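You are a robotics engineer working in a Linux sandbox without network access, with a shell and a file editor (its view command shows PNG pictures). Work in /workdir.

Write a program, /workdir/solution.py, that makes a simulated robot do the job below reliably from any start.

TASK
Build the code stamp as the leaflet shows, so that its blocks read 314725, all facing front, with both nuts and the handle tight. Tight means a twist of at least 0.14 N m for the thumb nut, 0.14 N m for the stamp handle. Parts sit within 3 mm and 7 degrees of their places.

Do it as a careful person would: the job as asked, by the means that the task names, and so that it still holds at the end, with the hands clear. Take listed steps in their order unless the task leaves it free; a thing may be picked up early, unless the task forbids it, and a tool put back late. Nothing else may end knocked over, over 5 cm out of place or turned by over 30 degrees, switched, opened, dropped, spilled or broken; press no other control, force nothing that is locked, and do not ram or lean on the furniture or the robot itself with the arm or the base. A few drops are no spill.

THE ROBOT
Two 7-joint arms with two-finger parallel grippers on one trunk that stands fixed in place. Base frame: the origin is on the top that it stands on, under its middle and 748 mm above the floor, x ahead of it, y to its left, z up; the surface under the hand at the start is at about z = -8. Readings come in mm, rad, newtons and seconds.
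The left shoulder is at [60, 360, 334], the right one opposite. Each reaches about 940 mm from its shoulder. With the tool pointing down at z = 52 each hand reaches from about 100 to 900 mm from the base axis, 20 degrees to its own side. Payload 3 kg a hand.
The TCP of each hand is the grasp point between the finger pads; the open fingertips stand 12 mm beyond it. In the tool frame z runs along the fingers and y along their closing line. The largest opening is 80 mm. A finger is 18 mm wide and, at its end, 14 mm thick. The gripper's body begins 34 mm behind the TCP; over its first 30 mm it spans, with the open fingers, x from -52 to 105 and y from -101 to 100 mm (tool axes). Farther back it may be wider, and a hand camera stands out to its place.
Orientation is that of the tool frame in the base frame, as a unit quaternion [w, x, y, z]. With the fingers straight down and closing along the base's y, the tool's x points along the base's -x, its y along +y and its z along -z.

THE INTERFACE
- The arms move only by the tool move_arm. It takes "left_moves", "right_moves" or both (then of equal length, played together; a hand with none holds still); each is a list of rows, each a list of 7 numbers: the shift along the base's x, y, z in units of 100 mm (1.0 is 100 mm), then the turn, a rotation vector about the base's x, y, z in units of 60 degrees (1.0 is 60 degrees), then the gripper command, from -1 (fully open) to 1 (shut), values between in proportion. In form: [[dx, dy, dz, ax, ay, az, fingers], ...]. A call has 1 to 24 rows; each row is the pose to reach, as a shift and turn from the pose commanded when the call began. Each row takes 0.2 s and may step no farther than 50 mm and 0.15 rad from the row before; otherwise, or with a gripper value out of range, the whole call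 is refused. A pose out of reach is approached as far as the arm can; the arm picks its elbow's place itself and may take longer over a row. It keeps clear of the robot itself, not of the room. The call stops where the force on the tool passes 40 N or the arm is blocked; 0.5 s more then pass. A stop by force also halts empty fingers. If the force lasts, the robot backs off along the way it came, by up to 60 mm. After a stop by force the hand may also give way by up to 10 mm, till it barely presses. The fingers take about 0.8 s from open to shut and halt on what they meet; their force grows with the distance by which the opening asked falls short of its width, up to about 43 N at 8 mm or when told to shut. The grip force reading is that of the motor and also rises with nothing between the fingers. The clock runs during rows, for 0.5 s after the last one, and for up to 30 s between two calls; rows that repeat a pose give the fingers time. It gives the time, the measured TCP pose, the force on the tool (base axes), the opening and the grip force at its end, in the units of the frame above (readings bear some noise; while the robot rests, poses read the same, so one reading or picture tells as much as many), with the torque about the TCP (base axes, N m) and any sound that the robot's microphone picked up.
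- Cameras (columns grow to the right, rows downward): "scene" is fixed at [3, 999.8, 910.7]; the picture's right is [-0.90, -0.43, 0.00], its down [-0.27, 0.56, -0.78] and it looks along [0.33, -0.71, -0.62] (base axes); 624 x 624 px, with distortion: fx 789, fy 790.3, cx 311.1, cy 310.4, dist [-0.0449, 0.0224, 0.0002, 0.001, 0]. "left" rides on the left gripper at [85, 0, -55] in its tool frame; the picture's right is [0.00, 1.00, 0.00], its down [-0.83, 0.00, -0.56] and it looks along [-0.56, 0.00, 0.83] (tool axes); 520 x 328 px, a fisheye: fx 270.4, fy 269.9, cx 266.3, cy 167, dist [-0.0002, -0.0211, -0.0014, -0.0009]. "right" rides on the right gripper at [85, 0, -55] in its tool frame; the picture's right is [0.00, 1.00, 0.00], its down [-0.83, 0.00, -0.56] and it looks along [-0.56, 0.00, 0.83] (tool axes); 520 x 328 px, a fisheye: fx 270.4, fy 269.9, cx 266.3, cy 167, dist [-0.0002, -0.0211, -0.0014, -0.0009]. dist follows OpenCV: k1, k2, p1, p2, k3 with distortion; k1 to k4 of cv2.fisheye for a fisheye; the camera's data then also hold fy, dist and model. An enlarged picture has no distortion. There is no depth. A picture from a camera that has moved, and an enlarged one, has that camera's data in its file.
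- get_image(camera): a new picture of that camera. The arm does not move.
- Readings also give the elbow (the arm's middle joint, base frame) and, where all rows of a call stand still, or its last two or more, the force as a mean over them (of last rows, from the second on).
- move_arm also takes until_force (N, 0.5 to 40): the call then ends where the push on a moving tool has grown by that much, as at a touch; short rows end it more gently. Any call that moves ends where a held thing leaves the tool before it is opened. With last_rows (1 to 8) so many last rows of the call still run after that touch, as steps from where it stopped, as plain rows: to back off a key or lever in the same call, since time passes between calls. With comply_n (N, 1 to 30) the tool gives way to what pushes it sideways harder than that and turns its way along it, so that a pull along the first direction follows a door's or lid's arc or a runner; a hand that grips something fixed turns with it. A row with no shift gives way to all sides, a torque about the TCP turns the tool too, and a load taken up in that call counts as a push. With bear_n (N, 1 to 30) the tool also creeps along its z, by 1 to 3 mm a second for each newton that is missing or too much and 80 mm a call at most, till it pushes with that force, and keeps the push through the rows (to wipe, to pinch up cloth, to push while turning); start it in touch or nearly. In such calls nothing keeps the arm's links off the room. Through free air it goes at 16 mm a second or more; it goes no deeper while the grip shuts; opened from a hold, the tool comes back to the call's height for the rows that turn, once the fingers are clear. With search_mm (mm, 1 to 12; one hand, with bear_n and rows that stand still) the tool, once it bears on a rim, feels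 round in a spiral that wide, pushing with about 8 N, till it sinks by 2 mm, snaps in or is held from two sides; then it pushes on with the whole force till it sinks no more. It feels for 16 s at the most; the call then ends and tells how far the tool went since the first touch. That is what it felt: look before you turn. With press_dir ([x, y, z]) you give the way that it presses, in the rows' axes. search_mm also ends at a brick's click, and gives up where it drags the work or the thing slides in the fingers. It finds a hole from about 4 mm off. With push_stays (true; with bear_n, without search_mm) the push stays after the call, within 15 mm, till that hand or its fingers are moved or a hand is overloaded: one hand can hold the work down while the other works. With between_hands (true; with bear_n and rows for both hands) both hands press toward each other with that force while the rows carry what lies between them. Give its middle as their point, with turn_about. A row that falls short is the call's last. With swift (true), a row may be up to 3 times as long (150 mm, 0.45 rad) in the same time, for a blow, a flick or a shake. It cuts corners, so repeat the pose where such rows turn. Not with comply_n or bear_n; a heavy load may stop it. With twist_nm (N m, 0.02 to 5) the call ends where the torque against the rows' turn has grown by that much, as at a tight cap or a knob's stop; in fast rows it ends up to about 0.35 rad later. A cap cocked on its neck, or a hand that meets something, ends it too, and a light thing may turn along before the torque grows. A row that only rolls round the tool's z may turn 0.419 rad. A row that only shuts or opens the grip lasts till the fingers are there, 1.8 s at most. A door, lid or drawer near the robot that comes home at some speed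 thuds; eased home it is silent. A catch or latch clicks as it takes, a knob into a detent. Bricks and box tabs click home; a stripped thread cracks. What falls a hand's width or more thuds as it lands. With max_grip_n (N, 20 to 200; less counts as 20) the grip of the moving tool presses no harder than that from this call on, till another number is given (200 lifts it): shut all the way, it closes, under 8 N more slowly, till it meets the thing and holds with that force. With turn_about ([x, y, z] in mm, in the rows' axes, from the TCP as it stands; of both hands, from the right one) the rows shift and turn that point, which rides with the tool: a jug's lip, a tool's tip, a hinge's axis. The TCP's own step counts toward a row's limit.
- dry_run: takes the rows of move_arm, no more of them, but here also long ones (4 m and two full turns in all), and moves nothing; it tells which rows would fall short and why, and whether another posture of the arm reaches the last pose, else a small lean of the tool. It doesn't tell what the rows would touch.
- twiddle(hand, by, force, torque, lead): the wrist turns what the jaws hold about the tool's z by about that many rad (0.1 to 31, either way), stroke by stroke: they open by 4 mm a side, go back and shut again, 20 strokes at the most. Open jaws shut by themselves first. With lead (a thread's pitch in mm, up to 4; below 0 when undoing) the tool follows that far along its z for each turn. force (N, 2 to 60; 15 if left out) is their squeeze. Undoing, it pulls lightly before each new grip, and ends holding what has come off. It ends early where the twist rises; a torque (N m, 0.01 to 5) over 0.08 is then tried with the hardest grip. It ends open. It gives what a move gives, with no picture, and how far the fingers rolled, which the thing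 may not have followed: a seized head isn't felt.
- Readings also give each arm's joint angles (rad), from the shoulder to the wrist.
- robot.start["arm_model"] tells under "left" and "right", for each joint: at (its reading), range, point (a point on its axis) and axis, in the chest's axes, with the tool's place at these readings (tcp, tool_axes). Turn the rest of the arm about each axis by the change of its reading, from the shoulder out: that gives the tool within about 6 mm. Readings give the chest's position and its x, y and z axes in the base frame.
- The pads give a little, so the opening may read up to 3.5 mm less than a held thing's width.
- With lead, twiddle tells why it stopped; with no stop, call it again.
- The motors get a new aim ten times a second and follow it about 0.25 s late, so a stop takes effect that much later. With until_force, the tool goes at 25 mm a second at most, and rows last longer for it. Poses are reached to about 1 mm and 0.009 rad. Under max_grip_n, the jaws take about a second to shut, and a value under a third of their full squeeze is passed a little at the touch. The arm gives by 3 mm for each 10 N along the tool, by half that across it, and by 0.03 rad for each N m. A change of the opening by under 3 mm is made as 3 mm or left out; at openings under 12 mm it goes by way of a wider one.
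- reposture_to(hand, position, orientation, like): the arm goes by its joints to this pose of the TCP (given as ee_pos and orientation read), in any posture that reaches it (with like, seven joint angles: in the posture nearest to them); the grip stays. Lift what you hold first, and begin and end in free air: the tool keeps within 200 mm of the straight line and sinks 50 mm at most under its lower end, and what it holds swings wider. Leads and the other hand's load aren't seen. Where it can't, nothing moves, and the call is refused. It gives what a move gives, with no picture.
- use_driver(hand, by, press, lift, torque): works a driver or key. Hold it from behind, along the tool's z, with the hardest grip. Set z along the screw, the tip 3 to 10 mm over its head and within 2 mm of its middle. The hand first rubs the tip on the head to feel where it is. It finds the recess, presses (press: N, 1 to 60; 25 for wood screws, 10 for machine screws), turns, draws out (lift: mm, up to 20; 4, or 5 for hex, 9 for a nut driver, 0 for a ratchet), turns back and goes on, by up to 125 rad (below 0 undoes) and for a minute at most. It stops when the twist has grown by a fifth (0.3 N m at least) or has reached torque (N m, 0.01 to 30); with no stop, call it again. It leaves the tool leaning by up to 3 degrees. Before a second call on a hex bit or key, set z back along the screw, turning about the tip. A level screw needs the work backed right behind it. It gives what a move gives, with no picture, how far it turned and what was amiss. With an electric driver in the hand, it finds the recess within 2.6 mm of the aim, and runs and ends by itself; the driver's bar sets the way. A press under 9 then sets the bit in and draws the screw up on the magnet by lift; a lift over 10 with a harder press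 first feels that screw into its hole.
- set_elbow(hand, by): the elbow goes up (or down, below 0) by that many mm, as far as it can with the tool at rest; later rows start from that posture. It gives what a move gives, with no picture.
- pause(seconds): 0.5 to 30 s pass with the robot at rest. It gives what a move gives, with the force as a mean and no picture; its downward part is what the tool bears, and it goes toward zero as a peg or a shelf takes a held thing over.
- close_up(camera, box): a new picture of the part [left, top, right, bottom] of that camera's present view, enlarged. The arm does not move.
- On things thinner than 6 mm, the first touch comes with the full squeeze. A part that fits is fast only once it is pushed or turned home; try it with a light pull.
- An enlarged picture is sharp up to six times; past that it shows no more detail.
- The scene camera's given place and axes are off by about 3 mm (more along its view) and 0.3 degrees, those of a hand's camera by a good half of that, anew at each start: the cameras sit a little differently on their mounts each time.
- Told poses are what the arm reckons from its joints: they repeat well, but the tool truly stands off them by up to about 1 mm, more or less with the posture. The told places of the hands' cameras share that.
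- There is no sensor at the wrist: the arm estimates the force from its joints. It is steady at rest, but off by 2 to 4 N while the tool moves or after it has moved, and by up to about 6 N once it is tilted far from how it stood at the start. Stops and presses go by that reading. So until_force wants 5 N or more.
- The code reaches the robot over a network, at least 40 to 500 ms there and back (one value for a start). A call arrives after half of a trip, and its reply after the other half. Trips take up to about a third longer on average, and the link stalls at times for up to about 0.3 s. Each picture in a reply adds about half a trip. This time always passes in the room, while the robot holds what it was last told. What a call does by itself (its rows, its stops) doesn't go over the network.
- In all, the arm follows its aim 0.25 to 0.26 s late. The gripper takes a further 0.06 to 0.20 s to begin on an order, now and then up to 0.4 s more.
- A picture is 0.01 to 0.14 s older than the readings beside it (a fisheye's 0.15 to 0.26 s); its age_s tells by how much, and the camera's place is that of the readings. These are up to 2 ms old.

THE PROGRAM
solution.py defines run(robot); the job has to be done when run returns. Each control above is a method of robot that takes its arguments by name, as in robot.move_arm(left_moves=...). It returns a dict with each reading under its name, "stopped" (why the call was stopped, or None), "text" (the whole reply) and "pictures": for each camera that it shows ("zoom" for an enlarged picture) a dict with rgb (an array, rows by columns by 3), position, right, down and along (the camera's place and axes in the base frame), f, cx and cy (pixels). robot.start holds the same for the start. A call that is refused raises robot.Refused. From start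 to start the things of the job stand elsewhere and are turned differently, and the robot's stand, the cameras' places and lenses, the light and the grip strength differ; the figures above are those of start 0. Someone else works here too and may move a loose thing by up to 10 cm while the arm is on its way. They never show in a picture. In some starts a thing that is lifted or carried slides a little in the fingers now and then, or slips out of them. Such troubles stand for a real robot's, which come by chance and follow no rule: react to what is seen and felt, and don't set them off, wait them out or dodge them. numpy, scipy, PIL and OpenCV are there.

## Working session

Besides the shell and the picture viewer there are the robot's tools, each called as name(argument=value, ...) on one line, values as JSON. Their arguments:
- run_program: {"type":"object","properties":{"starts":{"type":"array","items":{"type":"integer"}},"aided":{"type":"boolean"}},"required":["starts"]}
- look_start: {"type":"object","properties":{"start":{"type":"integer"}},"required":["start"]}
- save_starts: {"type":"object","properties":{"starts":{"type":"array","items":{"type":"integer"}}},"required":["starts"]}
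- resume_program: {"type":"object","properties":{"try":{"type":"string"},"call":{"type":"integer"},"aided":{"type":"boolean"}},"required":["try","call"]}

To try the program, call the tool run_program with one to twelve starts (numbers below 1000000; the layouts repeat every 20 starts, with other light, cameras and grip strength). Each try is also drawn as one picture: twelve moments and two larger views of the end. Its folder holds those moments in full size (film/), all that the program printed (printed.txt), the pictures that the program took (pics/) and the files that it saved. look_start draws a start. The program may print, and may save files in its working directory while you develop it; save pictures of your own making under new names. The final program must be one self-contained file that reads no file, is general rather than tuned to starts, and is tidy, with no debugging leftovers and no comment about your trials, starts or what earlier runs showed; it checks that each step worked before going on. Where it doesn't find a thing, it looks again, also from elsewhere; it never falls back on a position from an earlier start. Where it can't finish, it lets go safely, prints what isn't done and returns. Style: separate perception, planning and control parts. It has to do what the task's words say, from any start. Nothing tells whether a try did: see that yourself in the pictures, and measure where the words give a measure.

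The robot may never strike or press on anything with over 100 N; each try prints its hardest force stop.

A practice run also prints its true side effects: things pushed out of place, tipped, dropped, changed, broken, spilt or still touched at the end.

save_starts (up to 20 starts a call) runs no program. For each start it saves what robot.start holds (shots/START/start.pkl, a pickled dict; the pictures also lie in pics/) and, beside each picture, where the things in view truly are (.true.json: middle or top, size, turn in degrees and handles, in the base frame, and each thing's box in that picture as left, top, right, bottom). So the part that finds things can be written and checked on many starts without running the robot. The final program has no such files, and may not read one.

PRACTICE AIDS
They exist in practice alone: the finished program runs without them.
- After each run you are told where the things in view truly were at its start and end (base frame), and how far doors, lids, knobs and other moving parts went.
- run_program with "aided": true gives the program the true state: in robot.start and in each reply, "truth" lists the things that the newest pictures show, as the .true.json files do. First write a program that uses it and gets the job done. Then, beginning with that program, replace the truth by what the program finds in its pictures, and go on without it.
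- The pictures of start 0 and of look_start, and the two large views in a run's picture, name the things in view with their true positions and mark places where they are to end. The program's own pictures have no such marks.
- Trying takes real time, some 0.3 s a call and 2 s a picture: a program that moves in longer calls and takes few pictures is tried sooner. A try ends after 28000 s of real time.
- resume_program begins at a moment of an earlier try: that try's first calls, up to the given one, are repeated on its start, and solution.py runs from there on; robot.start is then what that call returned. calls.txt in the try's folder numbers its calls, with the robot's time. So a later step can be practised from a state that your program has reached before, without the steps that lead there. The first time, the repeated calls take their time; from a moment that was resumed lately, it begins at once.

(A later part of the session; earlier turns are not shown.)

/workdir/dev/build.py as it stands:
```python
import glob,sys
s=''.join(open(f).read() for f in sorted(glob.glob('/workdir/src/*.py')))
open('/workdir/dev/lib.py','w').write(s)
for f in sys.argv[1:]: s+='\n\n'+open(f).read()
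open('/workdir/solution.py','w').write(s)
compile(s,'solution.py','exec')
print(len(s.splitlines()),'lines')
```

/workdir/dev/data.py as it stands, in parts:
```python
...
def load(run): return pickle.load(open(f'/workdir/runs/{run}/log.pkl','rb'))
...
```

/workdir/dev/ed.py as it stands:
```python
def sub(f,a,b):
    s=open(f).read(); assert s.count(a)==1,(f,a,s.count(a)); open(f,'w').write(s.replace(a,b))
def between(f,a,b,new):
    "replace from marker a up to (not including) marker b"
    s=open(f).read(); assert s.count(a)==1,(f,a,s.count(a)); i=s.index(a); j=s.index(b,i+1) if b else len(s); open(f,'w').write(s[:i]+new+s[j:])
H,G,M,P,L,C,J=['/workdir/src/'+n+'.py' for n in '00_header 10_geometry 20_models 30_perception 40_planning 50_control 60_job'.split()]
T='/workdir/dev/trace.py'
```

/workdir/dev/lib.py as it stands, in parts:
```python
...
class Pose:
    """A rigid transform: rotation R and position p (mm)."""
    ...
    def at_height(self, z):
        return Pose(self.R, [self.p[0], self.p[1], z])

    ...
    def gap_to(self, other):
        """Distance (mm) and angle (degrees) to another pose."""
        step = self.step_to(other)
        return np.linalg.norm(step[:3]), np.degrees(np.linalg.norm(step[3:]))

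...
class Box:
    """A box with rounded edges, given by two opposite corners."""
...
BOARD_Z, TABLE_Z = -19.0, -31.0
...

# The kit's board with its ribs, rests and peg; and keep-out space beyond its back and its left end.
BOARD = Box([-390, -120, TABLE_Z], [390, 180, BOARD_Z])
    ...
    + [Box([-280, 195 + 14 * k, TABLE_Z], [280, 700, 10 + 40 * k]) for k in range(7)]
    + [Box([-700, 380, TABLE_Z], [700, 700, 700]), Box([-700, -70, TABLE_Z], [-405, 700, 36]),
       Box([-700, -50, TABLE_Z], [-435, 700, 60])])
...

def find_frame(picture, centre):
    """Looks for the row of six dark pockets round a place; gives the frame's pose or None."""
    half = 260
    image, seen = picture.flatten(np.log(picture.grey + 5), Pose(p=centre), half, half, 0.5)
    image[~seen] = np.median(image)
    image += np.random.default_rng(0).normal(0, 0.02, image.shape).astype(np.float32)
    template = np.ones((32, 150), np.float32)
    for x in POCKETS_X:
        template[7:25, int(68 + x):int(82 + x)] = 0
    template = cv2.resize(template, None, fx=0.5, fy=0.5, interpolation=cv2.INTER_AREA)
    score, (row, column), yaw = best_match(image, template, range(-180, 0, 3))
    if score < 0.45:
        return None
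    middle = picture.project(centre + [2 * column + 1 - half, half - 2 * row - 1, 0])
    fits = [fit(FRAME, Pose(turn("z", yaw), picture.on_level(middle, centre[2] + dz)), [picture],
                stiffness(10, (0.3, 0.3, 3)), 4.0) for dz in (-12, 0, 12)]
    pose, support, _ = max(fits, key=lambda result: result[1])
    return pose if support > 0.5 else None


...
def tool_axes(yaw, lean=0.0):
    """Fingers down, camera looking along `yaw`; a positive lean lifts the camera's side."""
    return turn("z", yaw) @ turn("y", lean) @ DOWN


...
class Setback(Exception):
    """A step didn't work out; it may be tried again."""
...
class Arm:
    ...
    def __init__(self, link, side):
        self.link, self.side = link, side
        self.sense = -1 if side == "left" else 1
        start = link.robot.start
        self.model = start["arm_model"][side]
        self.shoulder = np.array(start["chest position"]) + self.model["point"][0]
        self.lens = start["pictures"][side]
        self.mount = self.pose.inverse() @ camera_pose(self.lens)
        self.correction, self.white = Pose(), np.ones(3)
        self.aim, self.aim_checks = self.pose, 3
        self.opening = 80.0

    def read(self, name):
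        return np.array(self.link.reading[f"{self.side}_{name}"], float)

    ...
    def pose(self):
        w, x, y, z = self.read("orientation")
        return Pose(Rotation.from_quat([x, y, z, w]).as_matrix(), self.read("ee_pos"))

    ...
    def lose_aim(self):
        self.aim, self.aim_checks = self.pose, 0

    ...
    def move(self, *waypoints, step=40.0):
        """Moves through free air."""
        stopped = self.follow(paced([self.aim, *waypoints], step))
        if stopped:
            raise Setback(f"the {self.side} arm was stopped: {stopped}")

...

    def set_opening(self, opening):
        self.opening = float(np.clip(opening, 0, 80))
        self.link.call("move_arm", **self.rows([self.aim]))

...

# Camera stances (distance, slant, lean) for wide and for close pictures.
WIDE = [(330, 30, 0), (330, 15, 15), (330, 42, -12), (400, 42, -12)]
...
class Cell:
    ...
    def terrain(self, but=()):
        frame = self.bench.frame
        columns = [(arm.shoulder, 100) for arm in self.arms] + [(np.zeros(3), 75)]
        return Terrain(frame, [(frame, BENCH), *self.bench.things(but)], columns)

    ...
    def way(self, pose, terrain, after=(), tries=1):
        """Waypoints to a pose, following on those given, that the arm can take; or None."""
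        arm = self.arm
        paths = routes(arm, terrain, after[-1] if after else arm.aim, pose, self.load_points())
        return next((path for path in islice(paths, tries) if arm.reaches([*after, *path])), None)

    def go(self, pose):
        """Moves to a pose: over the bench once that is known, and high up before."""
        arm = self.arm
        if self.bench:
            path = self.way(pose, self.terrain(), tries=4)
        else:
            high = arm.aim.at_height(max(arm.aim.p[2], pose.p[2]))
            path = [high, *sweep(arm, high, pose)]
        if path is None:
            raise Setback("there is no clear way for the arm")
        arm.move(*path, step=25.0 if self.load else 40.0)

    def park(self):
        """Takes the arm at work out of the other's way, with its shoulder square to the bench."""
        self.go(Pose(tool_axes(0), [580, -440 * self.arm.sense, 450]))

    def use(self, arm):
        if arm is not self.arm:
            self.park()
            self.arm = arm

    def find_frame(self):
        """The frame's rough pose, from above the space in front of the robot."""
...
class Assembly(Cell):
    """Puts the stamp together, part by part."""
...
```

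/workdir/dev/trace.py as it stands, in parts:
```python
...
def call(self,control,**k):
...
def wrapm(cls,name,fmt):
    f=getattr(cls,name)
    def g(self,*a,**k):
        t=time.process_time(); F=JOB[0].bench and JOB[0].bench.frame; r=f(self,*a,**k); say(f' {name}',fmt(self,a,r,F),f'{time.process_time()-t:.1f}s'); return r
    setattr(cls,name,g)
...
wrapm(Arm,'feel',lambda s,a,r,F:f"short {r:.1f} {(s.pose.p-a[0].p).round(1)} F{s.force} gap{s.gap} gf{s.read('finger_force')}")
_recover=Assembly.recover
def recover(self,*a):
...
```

run_program(starts=[47,49,50,58,52,48,45,59], aided=true)

```text
start 47: the program ran to its end; ended at 4 s after 2 calls; force stops 2, the hardest at 47 N; side effects: none; picture: runs/032_start47/film.png
truly, at the start (base frame, mm): number one block middle [315.0, 337.0, 24.0], turned -98.0 degrees; number two block middle [253.0, 397.0, 24.0], turned -98.0 degrees; number three block middle [301.0, 238.0, 24.0], turned -98.0 degrees; number four block middle [239.0, 298.0, 24.0], turned -98.0 degrees; number five block middle [322.0, 387.0, 24.0], turned -98.0 degrees; number seven block middle [232.0, 248.0, 24.0], turned -98.0 degrees; back plate middle [277.0, -142.0, 28.0], turned -98.0 degrees; thumb nut middle [198.0, -60.0, 16.0], turned -98.0 degrees; thumb nut middle [190.0, -120.0, 16.0], turned -98.0 degrees; stamp handle middle [179.0, -194.0, 44.0], turned -98.0 degrees; leaflet middle [557.0, 50.0, 129.0], turned -98.0 degrees; red t-shirt middle [418.0, 584.0, 33.0], its own corners (two of the hem, then the upper outer ends) [[352.0, 600.0, 2.0], [411.0, 585.0, 2.0], [439.0, 490.0, 3.0], [370.0, 653.0, 1.0]], the middle of its top edge [515.0, 546.0, 2.0], 19% lying open; returns basket middle [425.0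, 574.0, 29.0], turned -98.0 degrees; number six block middle [246.0, 347.0, 24.0], turned -98.0 degrees; number zero block middle [308.0, 288.0, 24.0], turned -98.0 degrees; stamp kit board middle [290.0, 88.0, 10.0], turned -98.0 degrees
truly, at the end (base frame, mm): number one block middle [315.0, 337.0, 24.0], turned -98.0 degrees; number two block middle [253.0, 397.0, 24.0], turned -98.0 degrees; number three block middle [301.0, 238.0, 24.0], turned -98.0 degrees; number four block middle [239.0, 298.0, 24.0], turned -98.0 degrees; number five block middle [322.0, 387.0, 24.0], turned -98.0 degrees; number seven block middle [232.0, 248.0, 24.0], turned -98.0 degrees; back plate middle [277.0, -142.0, 28.0], turned -98.0 degrees; thumb nut middle [198.0, -60.0, 16.0], turned -98.0 degrees; thumb nut middle [190.0, -120.0, 16.0], turned -98.0 degrees; red t-shirt middle [418.0, 584.0, 33.0], its own corners (two of the hem, then the upper outer ends) [[352.0, 600.0, 2.0], [411.0, 585.0, 2.0], [439.0, 490.0, 3.0], [370.0, 653.0, 1.0]], the middle of its top edge [515.0, 546.0, 2.0], 19% lying open; returns basket middle [425.0, 574.0, 29.0], turned -98.0 degrees; number six block middle [246.0, 347.0, 24.0], turned -98.0 degrees; number zero block middle [308.0, 288.0, 24.0], turned -98.0 degrees
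Stopped: the right arm was stopped: stopped in row 13 (right hand): the force on the tool passed its limit at 47 N (the readings are from after the stop); the commanded pose is now the measured one.
Stopped: the right arm was stopped: stopped in row 4 (right hand): the force on the tool passed its limit at 40 N (the readings are from after the stop); the commanded pose is now the measured one.
The stamp is built and reads 314725.

start 49: the program ran to its end; ended at 5 s after 2 calls; force stops 2, the hardest at 54 N; side effects: none; picture: runs/032_start49/film.png
truly, at the start (base frame, mm): number one block middle [341.0, 336.0, 20.0], turned -103.0 degrees; number two block middle [285.0, 401.0, 20.0], turned -103.0 degrees; number three block middle [318.0, 239.0, 20.0], turned -103.0 degrees; number four block middle [262.0, 304.0, 20.0], turned -103.0 degrees; number five block middle [353.0, 385.0, 20.0], turned -103.0 degrees; number seven block middle [250.0, 255.0, 20.0], turned -103.0 degrees; back plate middle [259.0, -138.0, 23.0], turned -103.0 degrees; thumb nut middle [188.0, -49.0, 11.0], turned -103.0 degrees; thumb nut middle [174.0, -107.0, 11.0], turned -103.0 degrees; stamp handle middle [157.0, -180.0, 39.0], turned -103.0 degrees; leaflet middle [555.0, 28.0, 124.0], turned -103.0 degrees; red t-shirt middle [466.0, 572.0, 28.0], its own corners (two of the hem, then the upper outer ends) [[401.0, 594.0, -3.0], [459.0, 574.0, -3.0], [478.0, 476.0, -1.0], [425.0, 646.0, -3.0]], the middle of its top edge [560.0, 525.0, -3.0], 19% lying open; returns basket middle [472.0, 562.0, 24.0], turned -103.0 degrees; stamp kit board middle [293.0, 91.0, 6.0], turned -103.0 degrees; stamp frame middle [264.0, 97.0, 32.0], turned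 -103.0 degrees; number zero block middle [330.0, 287.0, 20.0], turned -103.0 degrees
truly, at the end (base frame, mm): number one block middle [341.0, 336.0, 20.0], turned -103.0 degrees; number two block middle [285.0, 401.0, 20.0], turned -103.0 degrees; number three block middle [318.0, 239.0, 20.0], turned -103.0 degrees; number four block middle [262.0, 304.0, 20.0], turned -103.0 degrees; number five block middle [353.0, 385.0, 20.0], turned -103.0 degrees; number seven block middle [250.0, 255.0, 20.0], turned -103.0 degrees; back plate middle [259.0, -138.0, 23.0], turned -103.0 degrees; thumb nut middle [188.0, -49.0, 11.0], turned -103.0 degrees; thumb nut middle [174.0, -107.0, 11.0], turned -103.0 degrees; stamp handle middle [157.0, -180.0, 39.0], turned -103.0 degrees; red t-shirt middle [466.0, 572.0, 28.0], its own corners (two of the hem, then the upper outer ends) [[401.0, 594.0, -3.0], [459.0, 574.0, -3.0], [478.0, 476.0, -1.0], [425.0, 646.0, -3.0]], the middle of its top edge [560.0, 525.0, -3.0], 19% lying open; returns basket middle [472.0, 562.0, 24.0], turned -103.0 degrees; number zero block middle [330.0, 287.0, 20.0], turned -103.0 degrees; number six block middle [273.0, 352.0, 20.0], turned -103.0 degrees
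Stopped: the right arm was stopped: stopped in row 13 (right hand): the force on the tool passed its limit at 54 N (the readings are from after the stop); the commanded pose is now the measured one.
Stopped: the right arm was stopped: stopped in row 3 (right hand): the force on the tool passed its limit at 51 N (the readings are from after the stop); the commanded pose is now the measured one.
The stamp is built and reads 314725.

start 50: the program ran to its end; ended at 235 s after 193 calls; force stops 0; side effects: none; picture: runs/032_start50/film.png
truly, at the start (base frame, mm): number one block middle [325.0, 313.0, 20.0], turned -87.0 degrees; number two block middle [253.0, 360.0, 20.0], turned -87.0 degrees; number three block middle [329.0, 213.0, 20.0], turned -87.0 degrees; number four block middle [257.0, 260.0, 20.0], turned -87.0 degrees; number five block middle [323.0, 363.0, 20.0], turned -87.0 degrees; number seven block middle [260.0, 210.0, 20.0], turned -87.0 degrees; back plate middle [376.0, -165.0, 24.0], turned -87.0 degrees; thumb nut middle [283.0, -99.0, 12.0], turned -87.0 degrees; thumb nut middle [286.0, -159.0, 12.0], turned -87.0 degrees; stamp handle middle [289.0, -234.0, 40.0], turned -87.0 degrees; leaflet middle [616.0, 76.0, 125.0], turned -87.0 degrees; red t-shirt middle [380.0, 574.0, 29.0], its own corners (two of the hem, then the upper outer ends) [[312.0, 577.0, -3.0], [373.0, 574.0, -2.0], [418.0, 485.0, -1.0], [320.0, 634.0, -3.0]], the middle of its top edge [483.0, 555.0, -2.0], 19% lying open; returns basket middle [389.0, 566.0, 25.0], turned -87.0 degrees; stamp kit board middle [346.0, 64.0, 6.0], turned -87.0 degrees; stamp frame middle [316.0, 62.0, 33.0], turned -87.0 degrees; number zero block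 middle [327.0, 263.0, 20.0], turned -87.0 degrees
truly, at the end (base frame, mm): number one block middle [325.0, 313.0, 20.0], turned -87.0 degrees; number two block middle [253.0, 360.0, 20.0], turned -87.0 degrees; number three block middle [329.0, 213.0, 20.0], turned -87.0 degrees; number four block middle [257.0, 260.0, 20.0], turned -87.0 degrees; number five block middle [323.0, 363.0, 20.0], turned -87.0 degrees; number seven block middle [260.0, 210.0, 20.0], turned -87.0 degrees; back plate middle [376.0, -165.0, 24.0], turned -87.0 degrees; thumb nut middle [283.0, -99.0, 12.0], turned -87.0 degrees; thumb nut middle [286.0, -159.0, 12.0], turned -87.0 degrees; stamp handle middle [289.0, -234.0, 40.0], turned -87.0 degrees
The stamp is built and reads 314725.

start 58: the program ran to its end; ended at 4 s after 2 calls; force stops 2, the hardest at 57 N; side effects: none; picture: runs/032_start58/film.png
truly, at the start (base frame, mm): number one block middle [345.0, 334.0, 19.0], turned -104.0 degrees; number two block middle [289.0, 399.0, 19.0], turned -104.0 degrees; number three block middle [321.0, 237.0, 19.0], turned -104.0 degrees; number four block middle [265.0, 302.0, 19.0], turned -104.0 degrees; number five block middle [357.0, 383.0, 19.0], turned -104.0 degrees; number seven block middle [253.0, 254.0, 19.0], turned -104.0 degrees; back plate middle [260.0, -139.0, 23.0], turned -104.0 degrees; thumb nut middle [189.0, -50.0, 11.0], turned -104.0 degrees; thumb nut middle [175.0, -108.0, 11.0], turned -104.0 degrees; stamp handle middle [157.0, -181.0, 39.0], turned -104.0 degrees; leaflet middle [547.0, 3.0, 124.0], turned -103.0 degrees; number six block middle [277.0, 351.0, 19.0], turned -104.0 degrees; number zero block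 middle [333.0, 285.0, 19.0], turned -104.0 degrees; red t-shirt middle [471.0, 569.0, 28.0], its own corners (two of the hem, then the upper outer ends) [[407.0, 592.0, -3.0], [465.0, 571.0, -3.0], [483.0, 473.0, -2.0], [431.0, 643.0, -4.0]], the middle of its top edge [565.0, 522.0, -3.0], 19% lying open; returns basket middle [478.0, 559.0, 24.0], turned -104.0 degrees; stamp kit board middle [295.0, 89.0, 5.0], turned -104.0 degrees
truly, at the end (base frame, mm): number one block middle [345.0, 334.0, 19.0], turned -104.0 degrees; number two block middle [289.0, 399.0, 19.0], turned -104.0 degrees; number three block middle [321.0, 237.0, 19.0], turned -104.0 degrees; number four block middle [265.0, 302.0, 19.0], turned -104.0 degrees; number five block middle [357.0, 383.0, 19.0], turned -104.0 degrees; number seven block middle [253.0, 254.0, 19.0], turned -104.0 degrees; back plate middle [260.0, -139.0, 23.0], turned -104.0 degrees; thumb nut middle [189.0, -50.0, 11.0], turned -104.0 degrees; thumb nut middle [175.0, -108.0, 11.0], turned -104.0 degrees; stamp handle middle [157.0, -181.0, 39.0], turned -104.0 degrees; number six block middle [277.0, 351.0, 19.0], turned -104.0 degrees; number zero block middle [333.0, 285.0, 19.0], turned -104.0 degrees; red t-shirt middle [471.0, 569.0, 28.0], its own corners (two of the hem, then the upper outer ends) [[407.0, 592.0, -3.0], [465.0, 571.0, -3.0], [483.0, 473.0, -2.0], [431.0, 643.0, -4.0]], the middle of its top edge [565.0, 522.0, -3.0], 19% lying open; returns basket middle [478.0, 559.0, 24.0], turned -104.0 degrees; leaflet middle [547.0, 3.0, 124.0], turned -103.0 degrees
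Stopped: the right arm was stopped: stopped in row 12 (right hand): the force on the tool passed its limit at 57 N (the readings are from after the stop); the commanded pose is now the measured one.
Stopped: the right arm was stopped: stopped in row 3 (right hand): the force on the tool passed its limit at 44 N (the readings are from after the stop); the commanded pose is now the measured one.
The stamp is built and reads 314725.

start 52: the program ran to its end; ended at 50 s after 33 calls; force stops 0; side effects: none; picture: runs/032_start52/film.png
truly, at the start (base frame, mm): number one block middle [278.0, 161.0, 26.0], turned -85.0 degrees; number two block middle [204.0, 204.0, 26.0], turned -85.0 degrees; number three block middle [288.0, 61.0, 26.0], turned -85.0 degrees; number four block middle [213.0, 104.0, 26.0], turned -85.0 degrees; number five block middle [274.0, 210.0, 26.0], turned -85.0 degrees; number seven block middle [218.0, 54.0, 26.0], turned -85.0 degrees; back plate middle [353.0, -314.0, 29.0], turned -85.0 degrees; thumb nut middle [257.0, -253.0, 17.0], turned -85.0 degrees; thumb nut middle [270.0, -318.0, 17.0], turned 121.0 degrees; stamp handle middle [270.0, -388.0, 45.0], turned -85.0 degrees; leaflet middle [574.0, -40.0, 130.0], turned -84.0 degrees; number zero block middle [283.0, 111.0, 26.0], turned -85.0 degrees
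truly, at the end (base frame, mm): number one block middle [278.0, 161.0, 26.0], turned -85.0 degrees; number two block middle [204.0, 204.0, 26.0], turned -85.0 degrees; number three block middle [288.0, 61.0, 26.0], turned -85.0 degrees; number four block middle [213.0, 104.0, 26.0], turned -85.0 degrees; number five block middle [274.0, 210.0, 26.0], turned -85.0 degrees; number seven block middle [218.0, 54.0, 26.0], turned -85.0 degrees; back plate middle [353.0, -314.0, 29.0], turned -85.0 degrees; thumb nut middle [257.0, -253.0, 17.0], turned -85.0 degrees; thumb nut middle [270.0, -318.0, 17.0], turned 121.0 degrees; stamp handle middle [270.0, -388.0, 45.0], turned -85.0 degrees; stamp frame middle [282.0, -90.0, 38.0], turned -85.0 degrees; stamp kit board middle [312.0, -87.0, 12.0], turned -85.0 degrees; leaflet middle [574.0, -40.0, 130.0], turned -84.0 degrees; number zero block middle [283.0, 111.0, 26.0], turned -85.0 degrees
Stopped: there is no clear way for the arm.
Stopped: there is no clear way for the arm.
The stamp is built and reads 314725.

start 48: the program ran to its end; ended at 47 s after 33 calls; force stops 0; side effects: none; picture: runs/032_start48/film.png
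truly, at the start (base frame, mm): number one block middle [279.0, 231.0, 20.0], turned -90.0 degrees; number two block middle [210.0, 281.0, 20.0], turned -90.0 degrees; number three block middle [279.0, 131.0, 20.0], turned -90.0 degrees; number four block middle [209.0, 181.0, 20.0], turned -90.0 degrees; number five block middle [280.0, 281.0, 20.0], turned -90.0 degrees; number seven block middle [209.0, 131.0, 20.0], turned -90.0 degrees; back plate middle [306.0, -250.0, 24.0], turned -90.0 degrees; thumb nut middle [216.0, -179.0, 12.0], turned -90.0 degrees; thumb nut middle [216.0, -239.0, 12.0], turned -90.0 degrees; stamp handle middle [216.0, -314.0, 40.0], turned -90.0 degrees; leaflet middle [557.0, -21.0, 125.0], turned -90.0 degrees; number zero block middle [279.0, 181.0, 20.0], turned -90.0 degrees; red t-shirt middle [347.0, 488.0, 29.0], its own corners (two of the hem, then the upper outer ends) [[280.0, 495.0, -3.0], [341.0, 488.0, -2.0], [381.0, 398.0, -1.0], [291.0, 551.0, -3.0]], the middle of its top edge [449.0, 464.0, -2.0], 19% lying open; number six block middle [209.0, 231.0, 20.0], turned -90.0 degrees; returns basket middle [356.0, 480.0, 25.0], turned -90.0 degrees; stamp kit board middle [288.0, -20.0, 6.0], turned -90.0 degrees
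truly, at the end (base frame, mm): number one block middle [279.0, 231.0, 20.0], turned -90.0 degrees; number two block middle [210.0, 281.0, 20.0], turned -90.0 degrees; number three block middle [279.0, 131.0, 20.0], turned -90.0 degrees; number four block middle [209.0, 181.0, 20.0], turned -90.0 degrees; number five block middle [280.0, 281.0, 20.0], turned -90.0 degrees; number seven block middle [209.0, 131.0, 20.0], turned -90.0 degrees; back plate middle [306.0, -250.0, 24.0], turned -90.0 degrees; thumb nut middle [216.0, -179.0, 12.0], turned -90.0 degrees; thumb nut middle [216.0, -239.0, 12.0], turned -90.0 degrees; stamp handle middle [216.0, -314.0, 40.0], turned -90.0 degrees; stamp frame middle [258.0, -19.0, 33.0], turned -90.0 degrees; stamp kit board middle [288.0, -20.0, 6.0], turned -90.0 degrees; leaflet middle [557.0, -21.0, 125.0], turned -90.0 degrees; number zero block middle [279.0, 181.0, 20.0], turned -90.0 degrees
Stopped: there is no clear way for the arm.
Stopped: there is no clear way for the arm.
The stamp is built and reads 314725.

start 45: the program ran to its end; ended at 44 s after 33 calls; force stops 0; side effects: none; picture: runs/032_start45/film.png
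truly, at the start (base frame, mm): number one block middle [303.0, 259.0, 27.0], turned -79.0 degrees; number two block middle [225.0, 295.0, 27.0], turned -79.0 degrees; number three block middle [322.0, 161.0, 27.0], turned -79.0 degrees; number four block middle [244.0, 197.0, 27.0], turned -79.0 degrees; number five block middle [311.0, 291.0, 27.0], turned 96.0 degrees; number seven block middle [253.0, 148.0, 27.0], turned -79.0 degrees; back plate middle [423.0, -207.0, 31.0], turned -79.0 degrees; thumb nut middle [321.0, -155.0, 19.0], turned -79.0 degrees; thumb nut middle [332.0, -214.0, 19.0], turned -79.0 degrees; stamp handle middle [346.0, -287.0, 47.0], turned -79.0 degrees; leaflet middle [614.0, 108.0, 132.0], turned -79.0 degrees; number zero block middle [313.0, 210.0, 27.0], turned -79.0 degrees; red t-shirt middle [320.0, 526.0, 36.0], its own corners (two of the hem, then the upper outer ends) [[252.0, 519.0, 5.0], [314.0, 524.0, 5.0], [370.0, 443.0, 6.0], [252.0, 576.0, 4.0]], the middle of its top edge [425.0, 522.0, 5.0], 19% lying open; returns basket middle [330.0, 519.0, 32.0], turned -79.0 degrees; number six block middle [234.0, 246.0, 27.0], turned -79.0 degrees
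truly, at the end (base frame, mm): number one block middle [303.0, 259.0, 27.0], turned -79.0 degrees; number two block middle [225.0, 295.0, 27.0], turned -79.0 degrees; number three block middle [322.0, 161.0, 27.0], turned -79.0 degrees; number four block middle [244.0, 197.0, 27.0], turned -79.0 degrees; number five block middle [311.0, 291.0, 27.0], turned 96.0 degrees; number seven block middle [253.0, 148.0, 27.0], turned -79.0 degrees; back plate middle [423.0, -207.0, 31.0], turned -79.0 degrees; thumb nut middle [321.0, -155.0, 19.0], turned -79.0 degrees; thumb nut middle [332.0, -214.0, 19.0], turned -79.0 degrees; stamp handle middle [346.0, -287.0, 47.0], turned -79.0 degrees; stamp frame middle [330.0, 10.0, 40.0], turned -79.0 degrees; stamp kit board middle [360.0, 16.0, 13.0], turned -79.0 degrees; leaflet middle [614.0, 108.0, 132.0], turned -79.0 degrees; number zero block middle [313.0, 210.0, 27.0], turned -79.0 degrees
Stopped: there is no clear way for the arm.
Stopped: there is no clear way for the arm.
The stamp is built and reads 314725.

start 59: the program ran to its end; ended at 294 s after 213 calls; force stops 0; side effects: none; picture: runs/032_start59/film.png
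truly, at the start (base frame, mm): number one block middle [377.0, 167.0, 23.0], turned -98.0 degrees; number two block middle [315.0, 227.0, 23.0], turned -98.0 degrees; number three block middle [363.0, 68.0, 23.0], turned -98.0 degrees; number four block middle [301.0, 128.0, 23.0], turned -98.0 degrees; number five block middle [384.0, 217.0, 23.0], turned -98.0 degrees; number seven block middle [294.0, 78.0, 23.0], turned -98.0 degrees; back plate middle [340.0, -312.0, 27.0], turned -98.0 degrees; thumb nut middle [260.0, -230.0, 15.0], turned -98.0 degrees; thumb nut middle [266.0, -311.0, 15.0], turned -95.0 degrees; stamp handle middle [242.0, -364.0, 43.0], turned -98.0 degrees; number zero block middle [370.0, 118.0, 23.0], turned -98.0 degrees; leaflet middle [619.0, -119.0, 128.0], turned -98.0 degrees; number six block middle [308.0, 177.0, 23.0], turned -98.0 degrees; red t-shirt middle [479.0, 414.0, 32.0], its own corners (two of the hem, then the upper outer ends) [[413.0, 430.0, 1.0], [473.0, 415.0, 1.0], [500.0, 320.0, 2.0], [431.0, 483.0, 0.0]], the middle of its top edge [577.0, 376.0, 1.0], 19% lying open; returns basket middle [487.0, 404.0, 28.0], turned -98.0 degrees
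truly, at the end (base frame, mm): number one block middle [377.0, 167.0, 23.0], turned -98.0 degrees; number two block middle [315.0, 227.0, 23.0], turned -98.0 degrees; number three block middle [363.0, 68.0, 23.0], turned -98.0 degrees; number four block middle [301.0, 128.0, 23.0], turned -98.0 degrees; number five block middle [384.0, 217.0, 23.0], turned -98.0 degrees; number seven block middle [294.0, 78.0, 23.0], turned -98.0 degrees; back plate middle [340.0, -312.0, 27.0], turned -98.0 degrees; thumb nut middle [260.0, -230.0, 15.0], turned -98.0 degrees; thumb nut middle [266.0, -311.0, 15.0], turned -95.0 degrees; stamp handle middle [242.0, -364.0, 43.0], turned -98.0 degrees; red t-shirt middle [479.0, 414.0, 32.0], its own corners (two of the hem, then the upper outer ends) [[413.0, 430.0, 1.0], [473.0, 415.0, 1.0], [500.0, 320.0, 2.0], [431.0, 483.0, 0.0]], the middle of its top edge [577.0, 376.0, 1.0], 19% lying open; returns basket middle [487.0, 404.0, 28.0], turned -98.0 degrees
The stamp is built and reads 314725.
```

```bash
cd /workdir && ls -la --time-style=full-iso runs/032_*/lens.pkl runs/032_*/log.pkl | cut -c44-53,70- ; for r in runs/032_*; do echo $r; grep -h "SETBACK\|Traceback\|final=False\|ODD" $r/trace.txt | cut -c1-150; grep -c dry $r/trace.txt; done
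```

```text
 09:28:12.runs/032_start45/lens.pkl
 09:29:06.runs/032_start45/log.pkl
 09:28:31.runs/032_start47/lens.pkl
 09:28:35.runs/032_start47/log.pkl
 09:28:31.runs/032_start48/lens.pkl
 09:29:25.runs/032_start48/log.pkl
 09:28:12.runs/032_start49/lens.pkl
 09:28:16.runs/032_start49/log.pkl
 09:28:09.runs/032_start50/lens.pkl
 09:32:25.runs/032_start50/log.pkl
 09:28:12.runs/032_start52/lens.pkl
 09:29:09.runs/032_start52/log.pkl
 09:28:30.runs/032_start58/lens.pkl
 09:28:33.runs/032_start58/log.pkl
 09:28:31.runs/032_start59/lens.pkl
 09:33:33.runs/032_start59/log.pkl
runs/032_start45
0
runs/032_start47
[1|3s] ODD move_arm {'stops so far': '1, the hardest at 47 N'}
0
runs/032_start48
0
runs/032_start49
[1|3s] ODD move_arm {'stops so far': '1, the hardest at 54 N'}
0
runs/032_start50
[137|166s]  plan right final=False cost4.1 w17 pick-177.0,[ -0. -10.  -0.] place140.0,[ -0. -10.   0.] target[ 0.  75.  -2.8][  0.1   0.1 -42.6] 1.3s
19
runs/032_start52
0
runs/032_start58
[1|3s] ODD move_arm {'stops so far': '1, the hardest at 57 N'}
0
runs/032_start59
[210|267s]  plan left final=False cost1.6 w36 pick-128.0,[  0. -15.   0.] place-80.0,[  0. -15.   0.] target[-60.  110.  -18.6][ 0.1 -0.1 47.8] 3.5s
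37
```

View /workdir/runs/032_start58/film.png

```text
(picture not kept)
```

```bash
cd /workdir && grep -h move_arm runs/032_start{47,49,58}/trace.txt | grep -v ODD | cut -c1-20,100-200; cat runs/032_start50/trace.txt runs/032_start59/trace.txt | grep dry | sed 's/.*: //' | sort | uniq -c; python3 - <<'E'
import pickle
st=pickle.load(open('/workdir/shots/0/start.pkl','rb')); print(st['arm_model']['left']); print(st['arm_model']['right']['range'],st['arm_model']['right']['axis'])
E
```

```text
[1|3s] move_arm 0 sthe r  [ 588.  -257.2  451.1][-179.6    1.3 -178.4] 80.0
[2|4s] move_arm 0 ste re  [ 585.8 -278.   451.6][-179.1    2.  -177. ] 80.0
[1|3s] move_arm 0 sthe r  [ 574.2 -209.7  450.7][-179.4    1.  -177.7] 79.9
[2|4s] move_arm 0 ste re  [ 571.9 -221.3  450.6][-178.6    1.6 -175.6] 79.9
[1|3s] move_arm 0 sthe r  [ 574.6 -211.3  449.3][-179.1    0.8 -177.5] 80.2
[2|4s] move_arm 0 ste re  [ 572.4 -220.9  450.4][-178.8    1.1 -176. ] 80.2
     55 the arm would meet the other arm
      1 the arm would meet the robot's body
{'at': [-0.2597, -0.2522, 0.01466, 2.51293, 0.00768, 0.88017, -0.24923], 'range': [[-2.86234, 2.86234], [-1.72788, 1.72788], [-2.86234, 2.86234], [0.10472, 3.03687], [-2.86234, 2.86234], [-0.57596, 3.12414], [-3.64774, 2.07694]], 'point': [[60.0, 360.0, 0.0], [60.0, 360.0, 0.0], [-16.2, 339.7, 306.0], [61.3, 359.1, 326.6], [399.4, 444.5, 145.8], [399.4, 444.5, 145.8], [484.7, 466.1, 38.9]], 'axis': [[0.0, 0.0, -1.0], [-0.2569, 0.9664, 0.0], [0.2411, 0.0641, -0.9684], [-0.2432, 0.97, 0.0036], [-0.7475, -0.1898, 0.6366], [-0.2479, 0.9688, -0.0023], [-0.0012, 0.0021, 1.0]], 'slides': [False, False, False, False, False, False, False], 'tcp': [484.9, 465.9, -61.1], 'tool_axes': [[-1.0, -0.0014, -0.0012], [-0.0014, 1.0, -0.0021], [0.0012, -0.0021, -1.0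]]}
[[-2.86234, 2.86234], [-1.72788, 1.72788], [-2.86234, 2.86234], [0.10472, 3.03687], [-2.86234, 2.86234], [-0.57596, 3.12414], [-3.64774, 2.07694]] [[0.0, 0.0, 1.0], [-0.4577, 0.8891, 0.0], [0.3365, 0.1732, 0.9256], [-0.526, 0.8499, 0.0322], [0.8072, 0.5108, -0.2958], [-0.535, 0.8448, -0.0013], [0.0021, -0.0002, -1.0]]
```

```bash
cd /workdir && rm -rf runs/032_start{45,47,48,49,52,58} runs/0[23]*/pics && PYTHONPATH=dev python3 - <<'E'
from ed import *
sub(M,"Box([-700, 380, TABLE_Z], [700, 700, 700])","Box([-700, 400, TABLE_Z], [700, 700, 900])")
sub(M,"and keep-out space beyond its back and its left end.","the leaflet and the wall behind it, the basket on its left.")
between(J,"    def go(self, pose):","    def find_frame(",'''    def go(self, pose):
        """Moves to a pose: over the bench once that is known, and straight and high up before."""
        arm = self.arm
        if self.bench:
            path = self.way(pose, self.terrain(), tries=4)
        else:
            path = [arm.aim.at_height(max(arm.aim.p[2], pose.p[2])), pose]
        if path is None:
            raise Setback("there is no clear way for the arm")
        arm.move(*path, step=25.0 if self.load else 40.0)

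    def use(self, arm):
        """Parks the arm at work, with its shoulder turned out of the way, and takes the other."""
        if arm is not self.arm:
            self.go(self.arm.rest)
            self.arm.reposture(IDLE_POSTURE)
            self.arm = arm
            if arm.aim.gap_to(arm.rest)[0] < 20:
                arm.reposture(WORKING_POSTURE)

''')
sub(J,"        self.park()\n","        self.go(self.arm.rest)\n")
sub(J,"# Camera stances",'''# Joint angles of either arm at its resting place.
IDLE_POSTURE = [0.3, -0.55, -0.85, 2.3, 0.4, 1.3, -0.7]
WORKING_POSTURE = [-0.64, -0.45, 0.0, 2.3, 0.0, 1.3, -0.64]

# Camera stances''')
sub(C,"        self.lens = ","        self.rest = Pose(tool_axes(0), [360, -600 * self.sense, 400])\n        self.lens = ")
sub(C,"    def set_opening(",'''    def reposture(self, joints):
        """Takes the posture nearest to the given joint angles, with the hand ending where it is."""
        self.link.call("reposture_to", hand=self.side, position=self.read("ee_pos").tolist(),
                       orientation=self.read("orientation").tolist(), like=joints)
        self.lose_aim()

    def set_opening(''')
sub(T,"_recover=Assembly.recover","wrapm(Arm,'reposture',lambda s,a,r,F:f\"{s.side} {s.read('joint angles')}\")\n_recover=Assembly.recover")
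E
python3 dev/build.py dev/trace.py /tmp/o.py; cp /tmp/o.py dev/collect2.py
```

```text
2046 lines
```

run_program(starts=[47,49,58,52,48,45], aided=true)

```text
start 47: the program ran to its end; ended at 250 s after 241 calls; force stops 0; side effects: none; picture: runs/033_start47/film.png
truly, at the start (base frame, mm): number one block middle [315.0, 337.0, 24.0], turned -98.0 degrees; number two block middle [253.0, 397.0, 24.0], turned -98.0 degrees; number three block middle [301.0, 238.0, 24.0], turned -98.0 degrees; number four block middle [239.0, 298.0, 24.0], turned -98.0 degrees; number five block middle [322.0, 387.0, 24.0], turned -98.0 degrees; number seven block middle [232.0, 248.0, 24.0], turned -98.0 degrees; back plate middle [277.0, -142.0, 28.0], turned -98.0 degrees; thumb nut middle [198.0, -60.0, 16.0], turned -98.0 degrees; thumb nut middle [190.0, -120.0, 16.0], turned -98.0 degrees; stamp handle middle [179.0, -194.0, 44.0], turned -98.0 degrees; leaflet middle [557.0, 50.0, 129.0], turned -98.0 degrees; red t-shirt middle [418.0, 584.0, 33.0], its own corners (two of the hem, then the upper outer ends) [[352.0, 600.0, 2.0], [411.0, 585.0, 2.0], [439.0, 490.0, 3.0], [370.0, 653.0, 1.0]], the middle of its top edge [515.0, 546.0, 2.0], 19% lying open; returns basket middle [425.0, 574.0, 29.0], turned -98.0 degrees; number six block middle [246.0, 347.0, 24.0], turned -98.0 degrees; number zero block middle [308.0, 288.0, 24.0], turned -98.0 degrees; stamp kit board middle [290.0, 88.0, 10.0], turned -98.0 degrees
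truly, at the end (base frame, mm): number one block middle [315.0, 337.0, 24.0], turned -98.0 degrees; number two block middle [253.0, 397.0, 24.0], turned -98.0 degrees; number three block middle [301.0, 238.0, 24.0], turned -98.0 degrees; number four block middle [239.0, 298.0, 24.0], turned -98.0 degrees; number five block middle [322.0, 387.0, 24.0], turned -98.0 degrees; number seven block middle [232.0, 248.0, 24.0], turned -98.0 degrees; back plate middle [277.0, -142.0, 28.0], turned -98.0 degrees; thumb nut middle [198.0, -60.0, 16.0], turned -98.0 degrees; thumb nut middle [190.0, -120.0, 16.0], turned -98.0 degrees; stamp handle middle [179.0, -194.0, 44.0], turned -98.0 degrees; red t-shirt middle [418.0, 584.0, 33.0], its own corners (two of the hem, then the upper outer ends) [[352.0, 600.0, 2.0], [411.0, 585.0, 2.0], [439.0, 490.0, 3.0], [370.0, 653.0, 1.0]], the middle of its top edge [515.0, 546.0, 2.0], 19% lying open; returns basket middle [425.0, 574.0, 29.0], turned -98.0 degrees
The stamp is built and reads 314725.

start 49: the program ran to its end; ended at 190 s after 137 calls; force stops 0; side effects: none; picture: runs/033_start49/film.png
truly, at the start (base frame, mm): number one block middle [341.0, 336.0, 20.0], turned -103.0 degrees; number two block middle [285.0, 401.0, 20.0], turned -103.0 degrees; number three block middle [318.0, 239.0, 20.0], turned -103.0 degrees; number four block middle [262.0, 304.0, 20.0], turned -103.0 degrees; number five block middle [353.0, 385.0, 20.0], turned -103.0 degrees; number seven block middle [250.0, 255.0, 20.0], turned -103.0 degrees; back plate middle [259.0, -138.0, 23.0], turned -103.0 degrees; thumb nut middle [188.0, -49.0, 11.0], turned -103.0 degrees; thumb nut middle [174.0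, -107.0, 11.0], turned -103.0 degrees; stamp handle middle [157.0, -180.0, 39.0], turned -103.0 degrees; leaflet middle [555.0, 28.0, 124.0], turned -103.0 degrees; red t-shirt middle [466.0, 572.0, 28.0], its own corners (two of the hem, then the upper outer ends) [[401.0, 594.0, -3.0], [459.0, 574.0, -3.0], [478.0, 476.0, -1.0], [425.0, 646.0, -3.0]], the middle of its top edge [560.0, 525.0, -3.0], 19% lying open; returns basket middle [472.0, 562.0, 24.0], turned -103.0 degrees; stamp kit board middle [293.0, 91.0, 6.0], turned -103.0 degrees; stamp frame middle [264.0, 97.0, 32.0], turned -103.0 degrees; number zero block middle [330.0, 287.0, 20.0], turned -103.0 degrees
truly, at the end (base frame, mm): number one block middle [341.0, 336.0, 20.0], turned -103.0 degrees; number two block middle [285.0, 401.0, 20.0], turned -103.0 degrees; number three block middle [318.0, 239.0, 20.0], turned -103.0 degrees; number four block middle [262.0, 304.0, 20.0], turned -103.0 degrees; number five block middle [353.0, 385.0, 20.0], turned -103.0 degrees; number seven block middle [250.0, 255.0, 20.0], turned -103.0 degrees; back plate middle [259.0, -138.0, 23.0], turned -103.0 degrees; thumb nut middle [188.0, -49.0, 11.0], turned -103.0 degrees; thumb nut middle [174.0, -107.0, 11.0], turned -103.0 degrees; stamp handle middle [157.0, -180.0, 39.0], turned -103.0 degrees; number six block middle [273.0, 352.0, 20.0], turned -103.0 degrees; number zero block middle [330.0, 287.0, 20.0], turned -103.0 degrees; red t-shirt middle [466.0, 572.0, 28.0], its own corners (two of the hem, then the upper outer ends) [[401.0, 594.0, -3.0], [459.0, 574.0, -3.0], [478.0, 476.0, -1.0], [425.0, 646.0, -3.0]], the middle of its top edge [560.0, 525.0, -3.0], 19% lying open; returns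 basket middle [472.0, 562.0, 24.0], turned -103.0 degrees; stamp frame middle [264.0, 98.0, 32.0], turned -103.0 degrees; stamp kit board middle [293.0, 91.0, 6.0], turned -103.0 degrees
Stopped: there is no clear way for the arm.
The stamp is built and reads 314725.

start 58: the program ran to its end; ended at 167 s after 141 calls; force stops 0; side effects: none; picture: runs/033_start58/film.png
truly, at the start (base frame, mm): number one block middle [345.0, 334.0, 19.0], turned -104.0 degrees; number two block middle [289.0, 399.0, 19.0], turned -104.0 degrees; number three block middle [321.0, 237.0, 19.0], turned -104.0 degrees; number four block middle [265.0, 302.0, 19.0], turned -104.0 degrees; number five block middle [357.0, 383.0, 19.0], turned -104.0 degrees; number seven block middle [253.0, 254.0, 19.0], turned -104.0 degrees; back plate middle [260.0, -139.0, 23.0], turned -104.0 degrees; thumb nut middle [189.0, -50.0, 11.0], turned -104.0 degrees; thumb nut middle [175.0, -108.0, 11.0], turned -104.0 degrees; stamp handle middle [157.0, -181.0, 39.0], turned -104.0 degrees; leaflet middle [547.0, 3.0, 124.0], turned -103.0 degrees; number six block middle [277.0, 351.0, 19.0], turned -104.0 degrees; number zero block middle [333.0, 285.0, 19.0], turned -104.0 degrees; red t-shirt middle [471.0, 569.0, 28.0], its own corners (two of the hem, then the upper outer ends) [[407.0, 592.0, -3.0], [465.0, 571.0, -3.0], [483.0, 473.0, -2.0], [431.0, 643.0, -4.0]], the middle of its top edge [565.0, 522.0, -3.0], 19% lying open; returns basket middle [478.0, 559.0, 24.0], turned -104.0 degrees; stamp kit board middle [295.0, 89.0, 5.0], turned -104.0 degrees
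truly, at the end (base frame, mm): number one block middle [345.0, 334.0, 19.0], turned -104.0 degrees; number two block middle [289.0, 399.0, 19.0], turned -104.0 degrees; number three block middle [321.0, 237.0, 19.0], turned -104.0 degrees; number four block middle [265.0, 302.0, 19.0], turned -104.0 degrees; number five block middle [357.0, 383.0, 19.0], turned -104.0 degrees; number seven block middle [253.0, 254.0, 19.0], turned -104.0 degrees; back plate middle [260.0, -139.0, 23.0], turned -104.0 degrees; thumb nut middle [189.0, -50.0, 11.0], turned -104.0 degrees; thumb nut middle [175.0, -108.0, 11.0], turned -104.0 degrees; stamp handle middle [157.0, -181.0, 39.0], turned -104.0 degrees; number six block middle [277.0, 351.0, 19.0], turned -104.0 degrees; number zero block middle [333.0, 285.0, 19.0], turned -104.0 degrees; red t-shirt middle [471.0, 569.0, 28.0], its own corners (two of the hem, then the upper outer ends) [[407.0, 592.0, -3.0], [465.0, 571.0, -3.0], [483.0, 473.0, -2.0], [431.0, 643.0, -4.0]], the middle of its top edge [565.0, 522.0, -3.0], 19% lying open; returns basket middle [478.0, 559.0, 24.0], turned -104.0 degrees; stamp frame middle [266.0, 96.0, 32.0], turned -104.0 degrees; stamp kit board middle [295.0, 89.0, 5.0], turned -104.0 degrees
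Stopped: there is no clear way for the arm.
The stamp is built and reads 314725.

start 52: the program ran to its end; ended at 275 s after 189 calls; force stops 0; side effects: none; picture: runs/033_start52/film.png
truly, at the start (base frame, mm): number one block middle [278.0, 161.0, 26.0], turned -85.0 degrees; number two block middle [204.0, 204.0, 26.0], turned -85.0 degrees; number three block middle [288.0, 61.0, 26.0], turned -85.0 degrees; number four block middle [213.0, 104.0, 26.0], turned -85.0 degrees; number five block middle [274.0, 210.0, 26.0], turned -85.0 degrees; number seven block middle [218.0, 54.0, 26.0], turned -85.0 degrees; back plate middle [353.0, -314.0, 29.0], turned -85.0 degrees; thumb nut middle [257.0, -253.0, 17.0], turned -85.0 degrees; thumb nut middle [270.0, -318.0, 17.0], turned 121.0 degrees; stamp handle middle [270.0, -388.0, 45.0], turned -85.0 degrees; leaflet middle [574.0, -40.0, 130.0], turned -84.0 degrees; number zero block middle [283.0, 111.0, 26.0], turned -85.0 degrees
truly, at the end (base frame, mm): number one block middle [278.0, 161.0, 26.0], turned -85.0 degrees; number two block middle [204.0, 204.0, 26.0], turned -85.0 degrees; number three block middle [288.0, 61.0, 26.0], turned -85.0 degrees; number four block middle [213.0, 104.0, 26.0], turned -85.0 degrees; number five block middle [274.0, 210.0, 26.0], turned -85.0 degrees; number seven block middle [218.0, 54.0, 26.0], turned -85.0 degrees; back plate middle [353.0, -314.0, 29.0], turned -85.0 degrees; thumb nut middle [257.0, -253.0, 17.0], turned -85.0 degrees; thumb nut middle [270.0, -318.0, 17.0], turned 121.0 degrees; stamp handle middle [270.0, -388.0, 45.0], turned -85.0 degrees; red t-shirt middle [320.0, 424.0, 34.0], its own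 corners (two of the hem, then the upper outer ends) [[252.0, 424.0, 3.0], [313.0, 423.0, 3.0], [362.0, 338.0, 5.0], [257.0, 481.0, 3.0]], the middle of its top edge [424.0, 410.0, 3.0], 19% lying open; returns basket middle [329.0, 416.0, 30.0], turned -85.0 degrees
The stamp is built and reads 314725.

start 48: the program ran to its end; ended at 214 s after 283 calls; force stops 0; side effects: none; picture: runs/033_start48/film.png
truly, at the start (base frame, mm): number one block middle [279.0, 231.0, 20.0], turned -90.0 degrees; number two block middle [210.0, 281.0, 20.0], turned -90.0 degrees; number three block middle [279.0, 131.0, 20.0], turned -90.0 degrees; number four block middle [209.0, 181.0, 20.0], turned -90.0 degrees; number five block middle [280.0, 281.0, 20.0], turned -90.0 degrees; number seven block middle [209.0, 131.0, 20.0], turned -90.0 degrees; back plate middle [306.0, -250.0, 24.0], turned -90.0 degrees; thumb nut middle [216.0, -179.0, 12.0], turned -90.0 degrees; thumb nut middle [216.0, -239.0, 12.0], turned -90.0 degrees; stamp handle middle [216.0, -314.0, 40.0], turned -90.0 degrees; leaflet middle [557.0, -21.0, 125.0], turned -90.0 degrees; number zero block middle [279.0, 181.0, 20.0], turned -90.0 degrees; red t-shirt middle [347.0, 488.0, 29.0], its own corners (two of the hem, then the upper outer ends) [[280.0, 495.0, -3.0], [341.0, 488.0, -2.0], [381.0, 398.0, -1.0], [291.0, 551.0, -3.0]], the middle of its top edge [449.0, 464.0, -2.0], 19% lying open; number six block middle [209.0, 231.0, 20.0], turned -90.0 degrees; returns basket middle [356.0, 480.0, 25.0], turned -90.0 degrees; stamp kit board middle [288.0, -20.0, 6.0], turned -90.0 degrees
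truly, at the end (base frame, mm): number one block middle [279.0, 231.0, 20.0], turned -90.0 degrees; number two block middle [210.0, 281.0, 20.0], turned -90.0 degrees; number three block middle [279.0, 131.0, 20.0], turned -90.0 degrees; number four block middle [209.0, 181.0, 20.0], turned -90.0 degrees; number five block middle [280.0, 281.0, 20.0], turned -90.0 degrees; number seven block middle [209.0, 131.0, 20.0], turned -90.0 degrees; back plate middle [306.0, -250.0, 24.0], turned -90.0 degrees; thumb nut middle [216.0, -179.0, 12.0], turned -90.0 degrees; number zero block middle [279.0, 181.0, 20.0], turned -90.0 degrees; number six block middle [209.0, 231.0, 20.0], turned -90.0 degrees; red t-shirt middle [347.0, 488.0, 29.0], its own corners (two of the hem, then the upper outer ends) [[280.0, 495.0, -3.0], [341.0, 488.0, -2.0], [381.0, 398.0, -1.0], [291.0, 551.0, -3.0]], the middle of its top edge [449.0, 464.0, -2.0], 19% lying open; returns basket middle [356.0, 480.0, 25.0], turned -90.0 degrees; stamp frame middle [258.0, -19.0, 33.0], turned -90.0 degrees; stamp kit board middle [288.0, -20.0, 6.0], turned -90.0 degrees; leaflet middle [557.0, -21.0, 125.0], turned -90.0 degrees
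Stopped: there is no clear way for the arm.
The stamp is built and reads 314725.

start 45: the program ran to its end; ended at 228 s after 216 calls; force stops 0; side effects: none; picture: runs/033_start45/film.png
truly, at the start (base frame, mm): number one block middle [303.0, 259.0, 27.0], turned -79.0 degrees; number two block middle [225.0, 295.0, 27.0], turned -79.0 degrees; number three block middle [322.0, 161.0, 27.0], turned -79.0 degrees; number four block middle [244.0, 197.0, 27.0], turned -79.0 degrees; number five block middle [311.0, 291.0, 27.0], turned 96.0 degrees; number seven block middle [253.0, 148.0, 27.0], turned -79.0 degrees; back plate middle [423.0, -207.0, 31.0], turned -79.0 degrees; thumb nut middle [321.0, -155.0, 19.0], turned -79.0 degrees; thumb nut middle [332.0, -214.0, 19.0], turned -79.0 degrees; stamp handle middle [346.0, -287.0, 47.0], turned -79.0 degrees; leaflet middle [614.0, 108.0, 132.0], turned -79.0 degrees; number zero block middle [313.0, 210.0, 27.0], turned -79.0 degrees; red t-shirt middle [320.0, 526.0, 36.0], its own corners (two of the hem, then the upper outer ends) [[252.0, 519.0, 5.0], [314.0, 524.0, 5.0], [370.0, 443.0, 6.0], [252.0, 576.0, 4.0]], the middle of its top edge [425.0, 522.0, 5.0], 19% lying open; returns basket middle [330.0, 519.0, 32.0], turned -79.0 degrees; number six block middle [234.0, 246.0, 27.0], turned -79.0 degrees
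truly, at the end (base frame, mm): number one block middle [303.0, 259.0, 27.0], turned -79.0 degrees; number two block middle [225.0, 295.0, 27.0], turned -79.0 degrees; number three block middle [322.0, 161.0, 27.0], turned -79.0 degrees; number four block middle [244.0, 197.0, 27.0], turned -79.0 degrees; number five block middle [311.0, 291.0, 27.0], turned 96.0 degrees; number seven block middle [253.0, 148.0, 27.0], turned -79.0 degrees; back plate middle [423.0, -207.0, 31.0], turned -79.0 degrees; thumb nut middle [321.0, -155.0, 19.0], turned -79.0 degrees; thumb nut middle [332.0, -214.0, 19.0], turned -79.0 degrees; stamp handle middle [346.0, -287.0, 47.0], turned -79.0 degrees; red t-shirt middle [320.0, 526.0, 36.0], its own corners (two of the hem, then the upper outer ends) [[252.0, 519.0, 5.0], [314.0, 524.0, 5.0], [370.0, 443.0, 6.0], [252.0, 576.0, 4.0]], the middle of its top edge [425.0, 522.0, 5.0], 19% lying open; returns basket middle [330.0, 519.0, 32.0], turned -79.0 degrees
The stamp is built and reads 314725.
```

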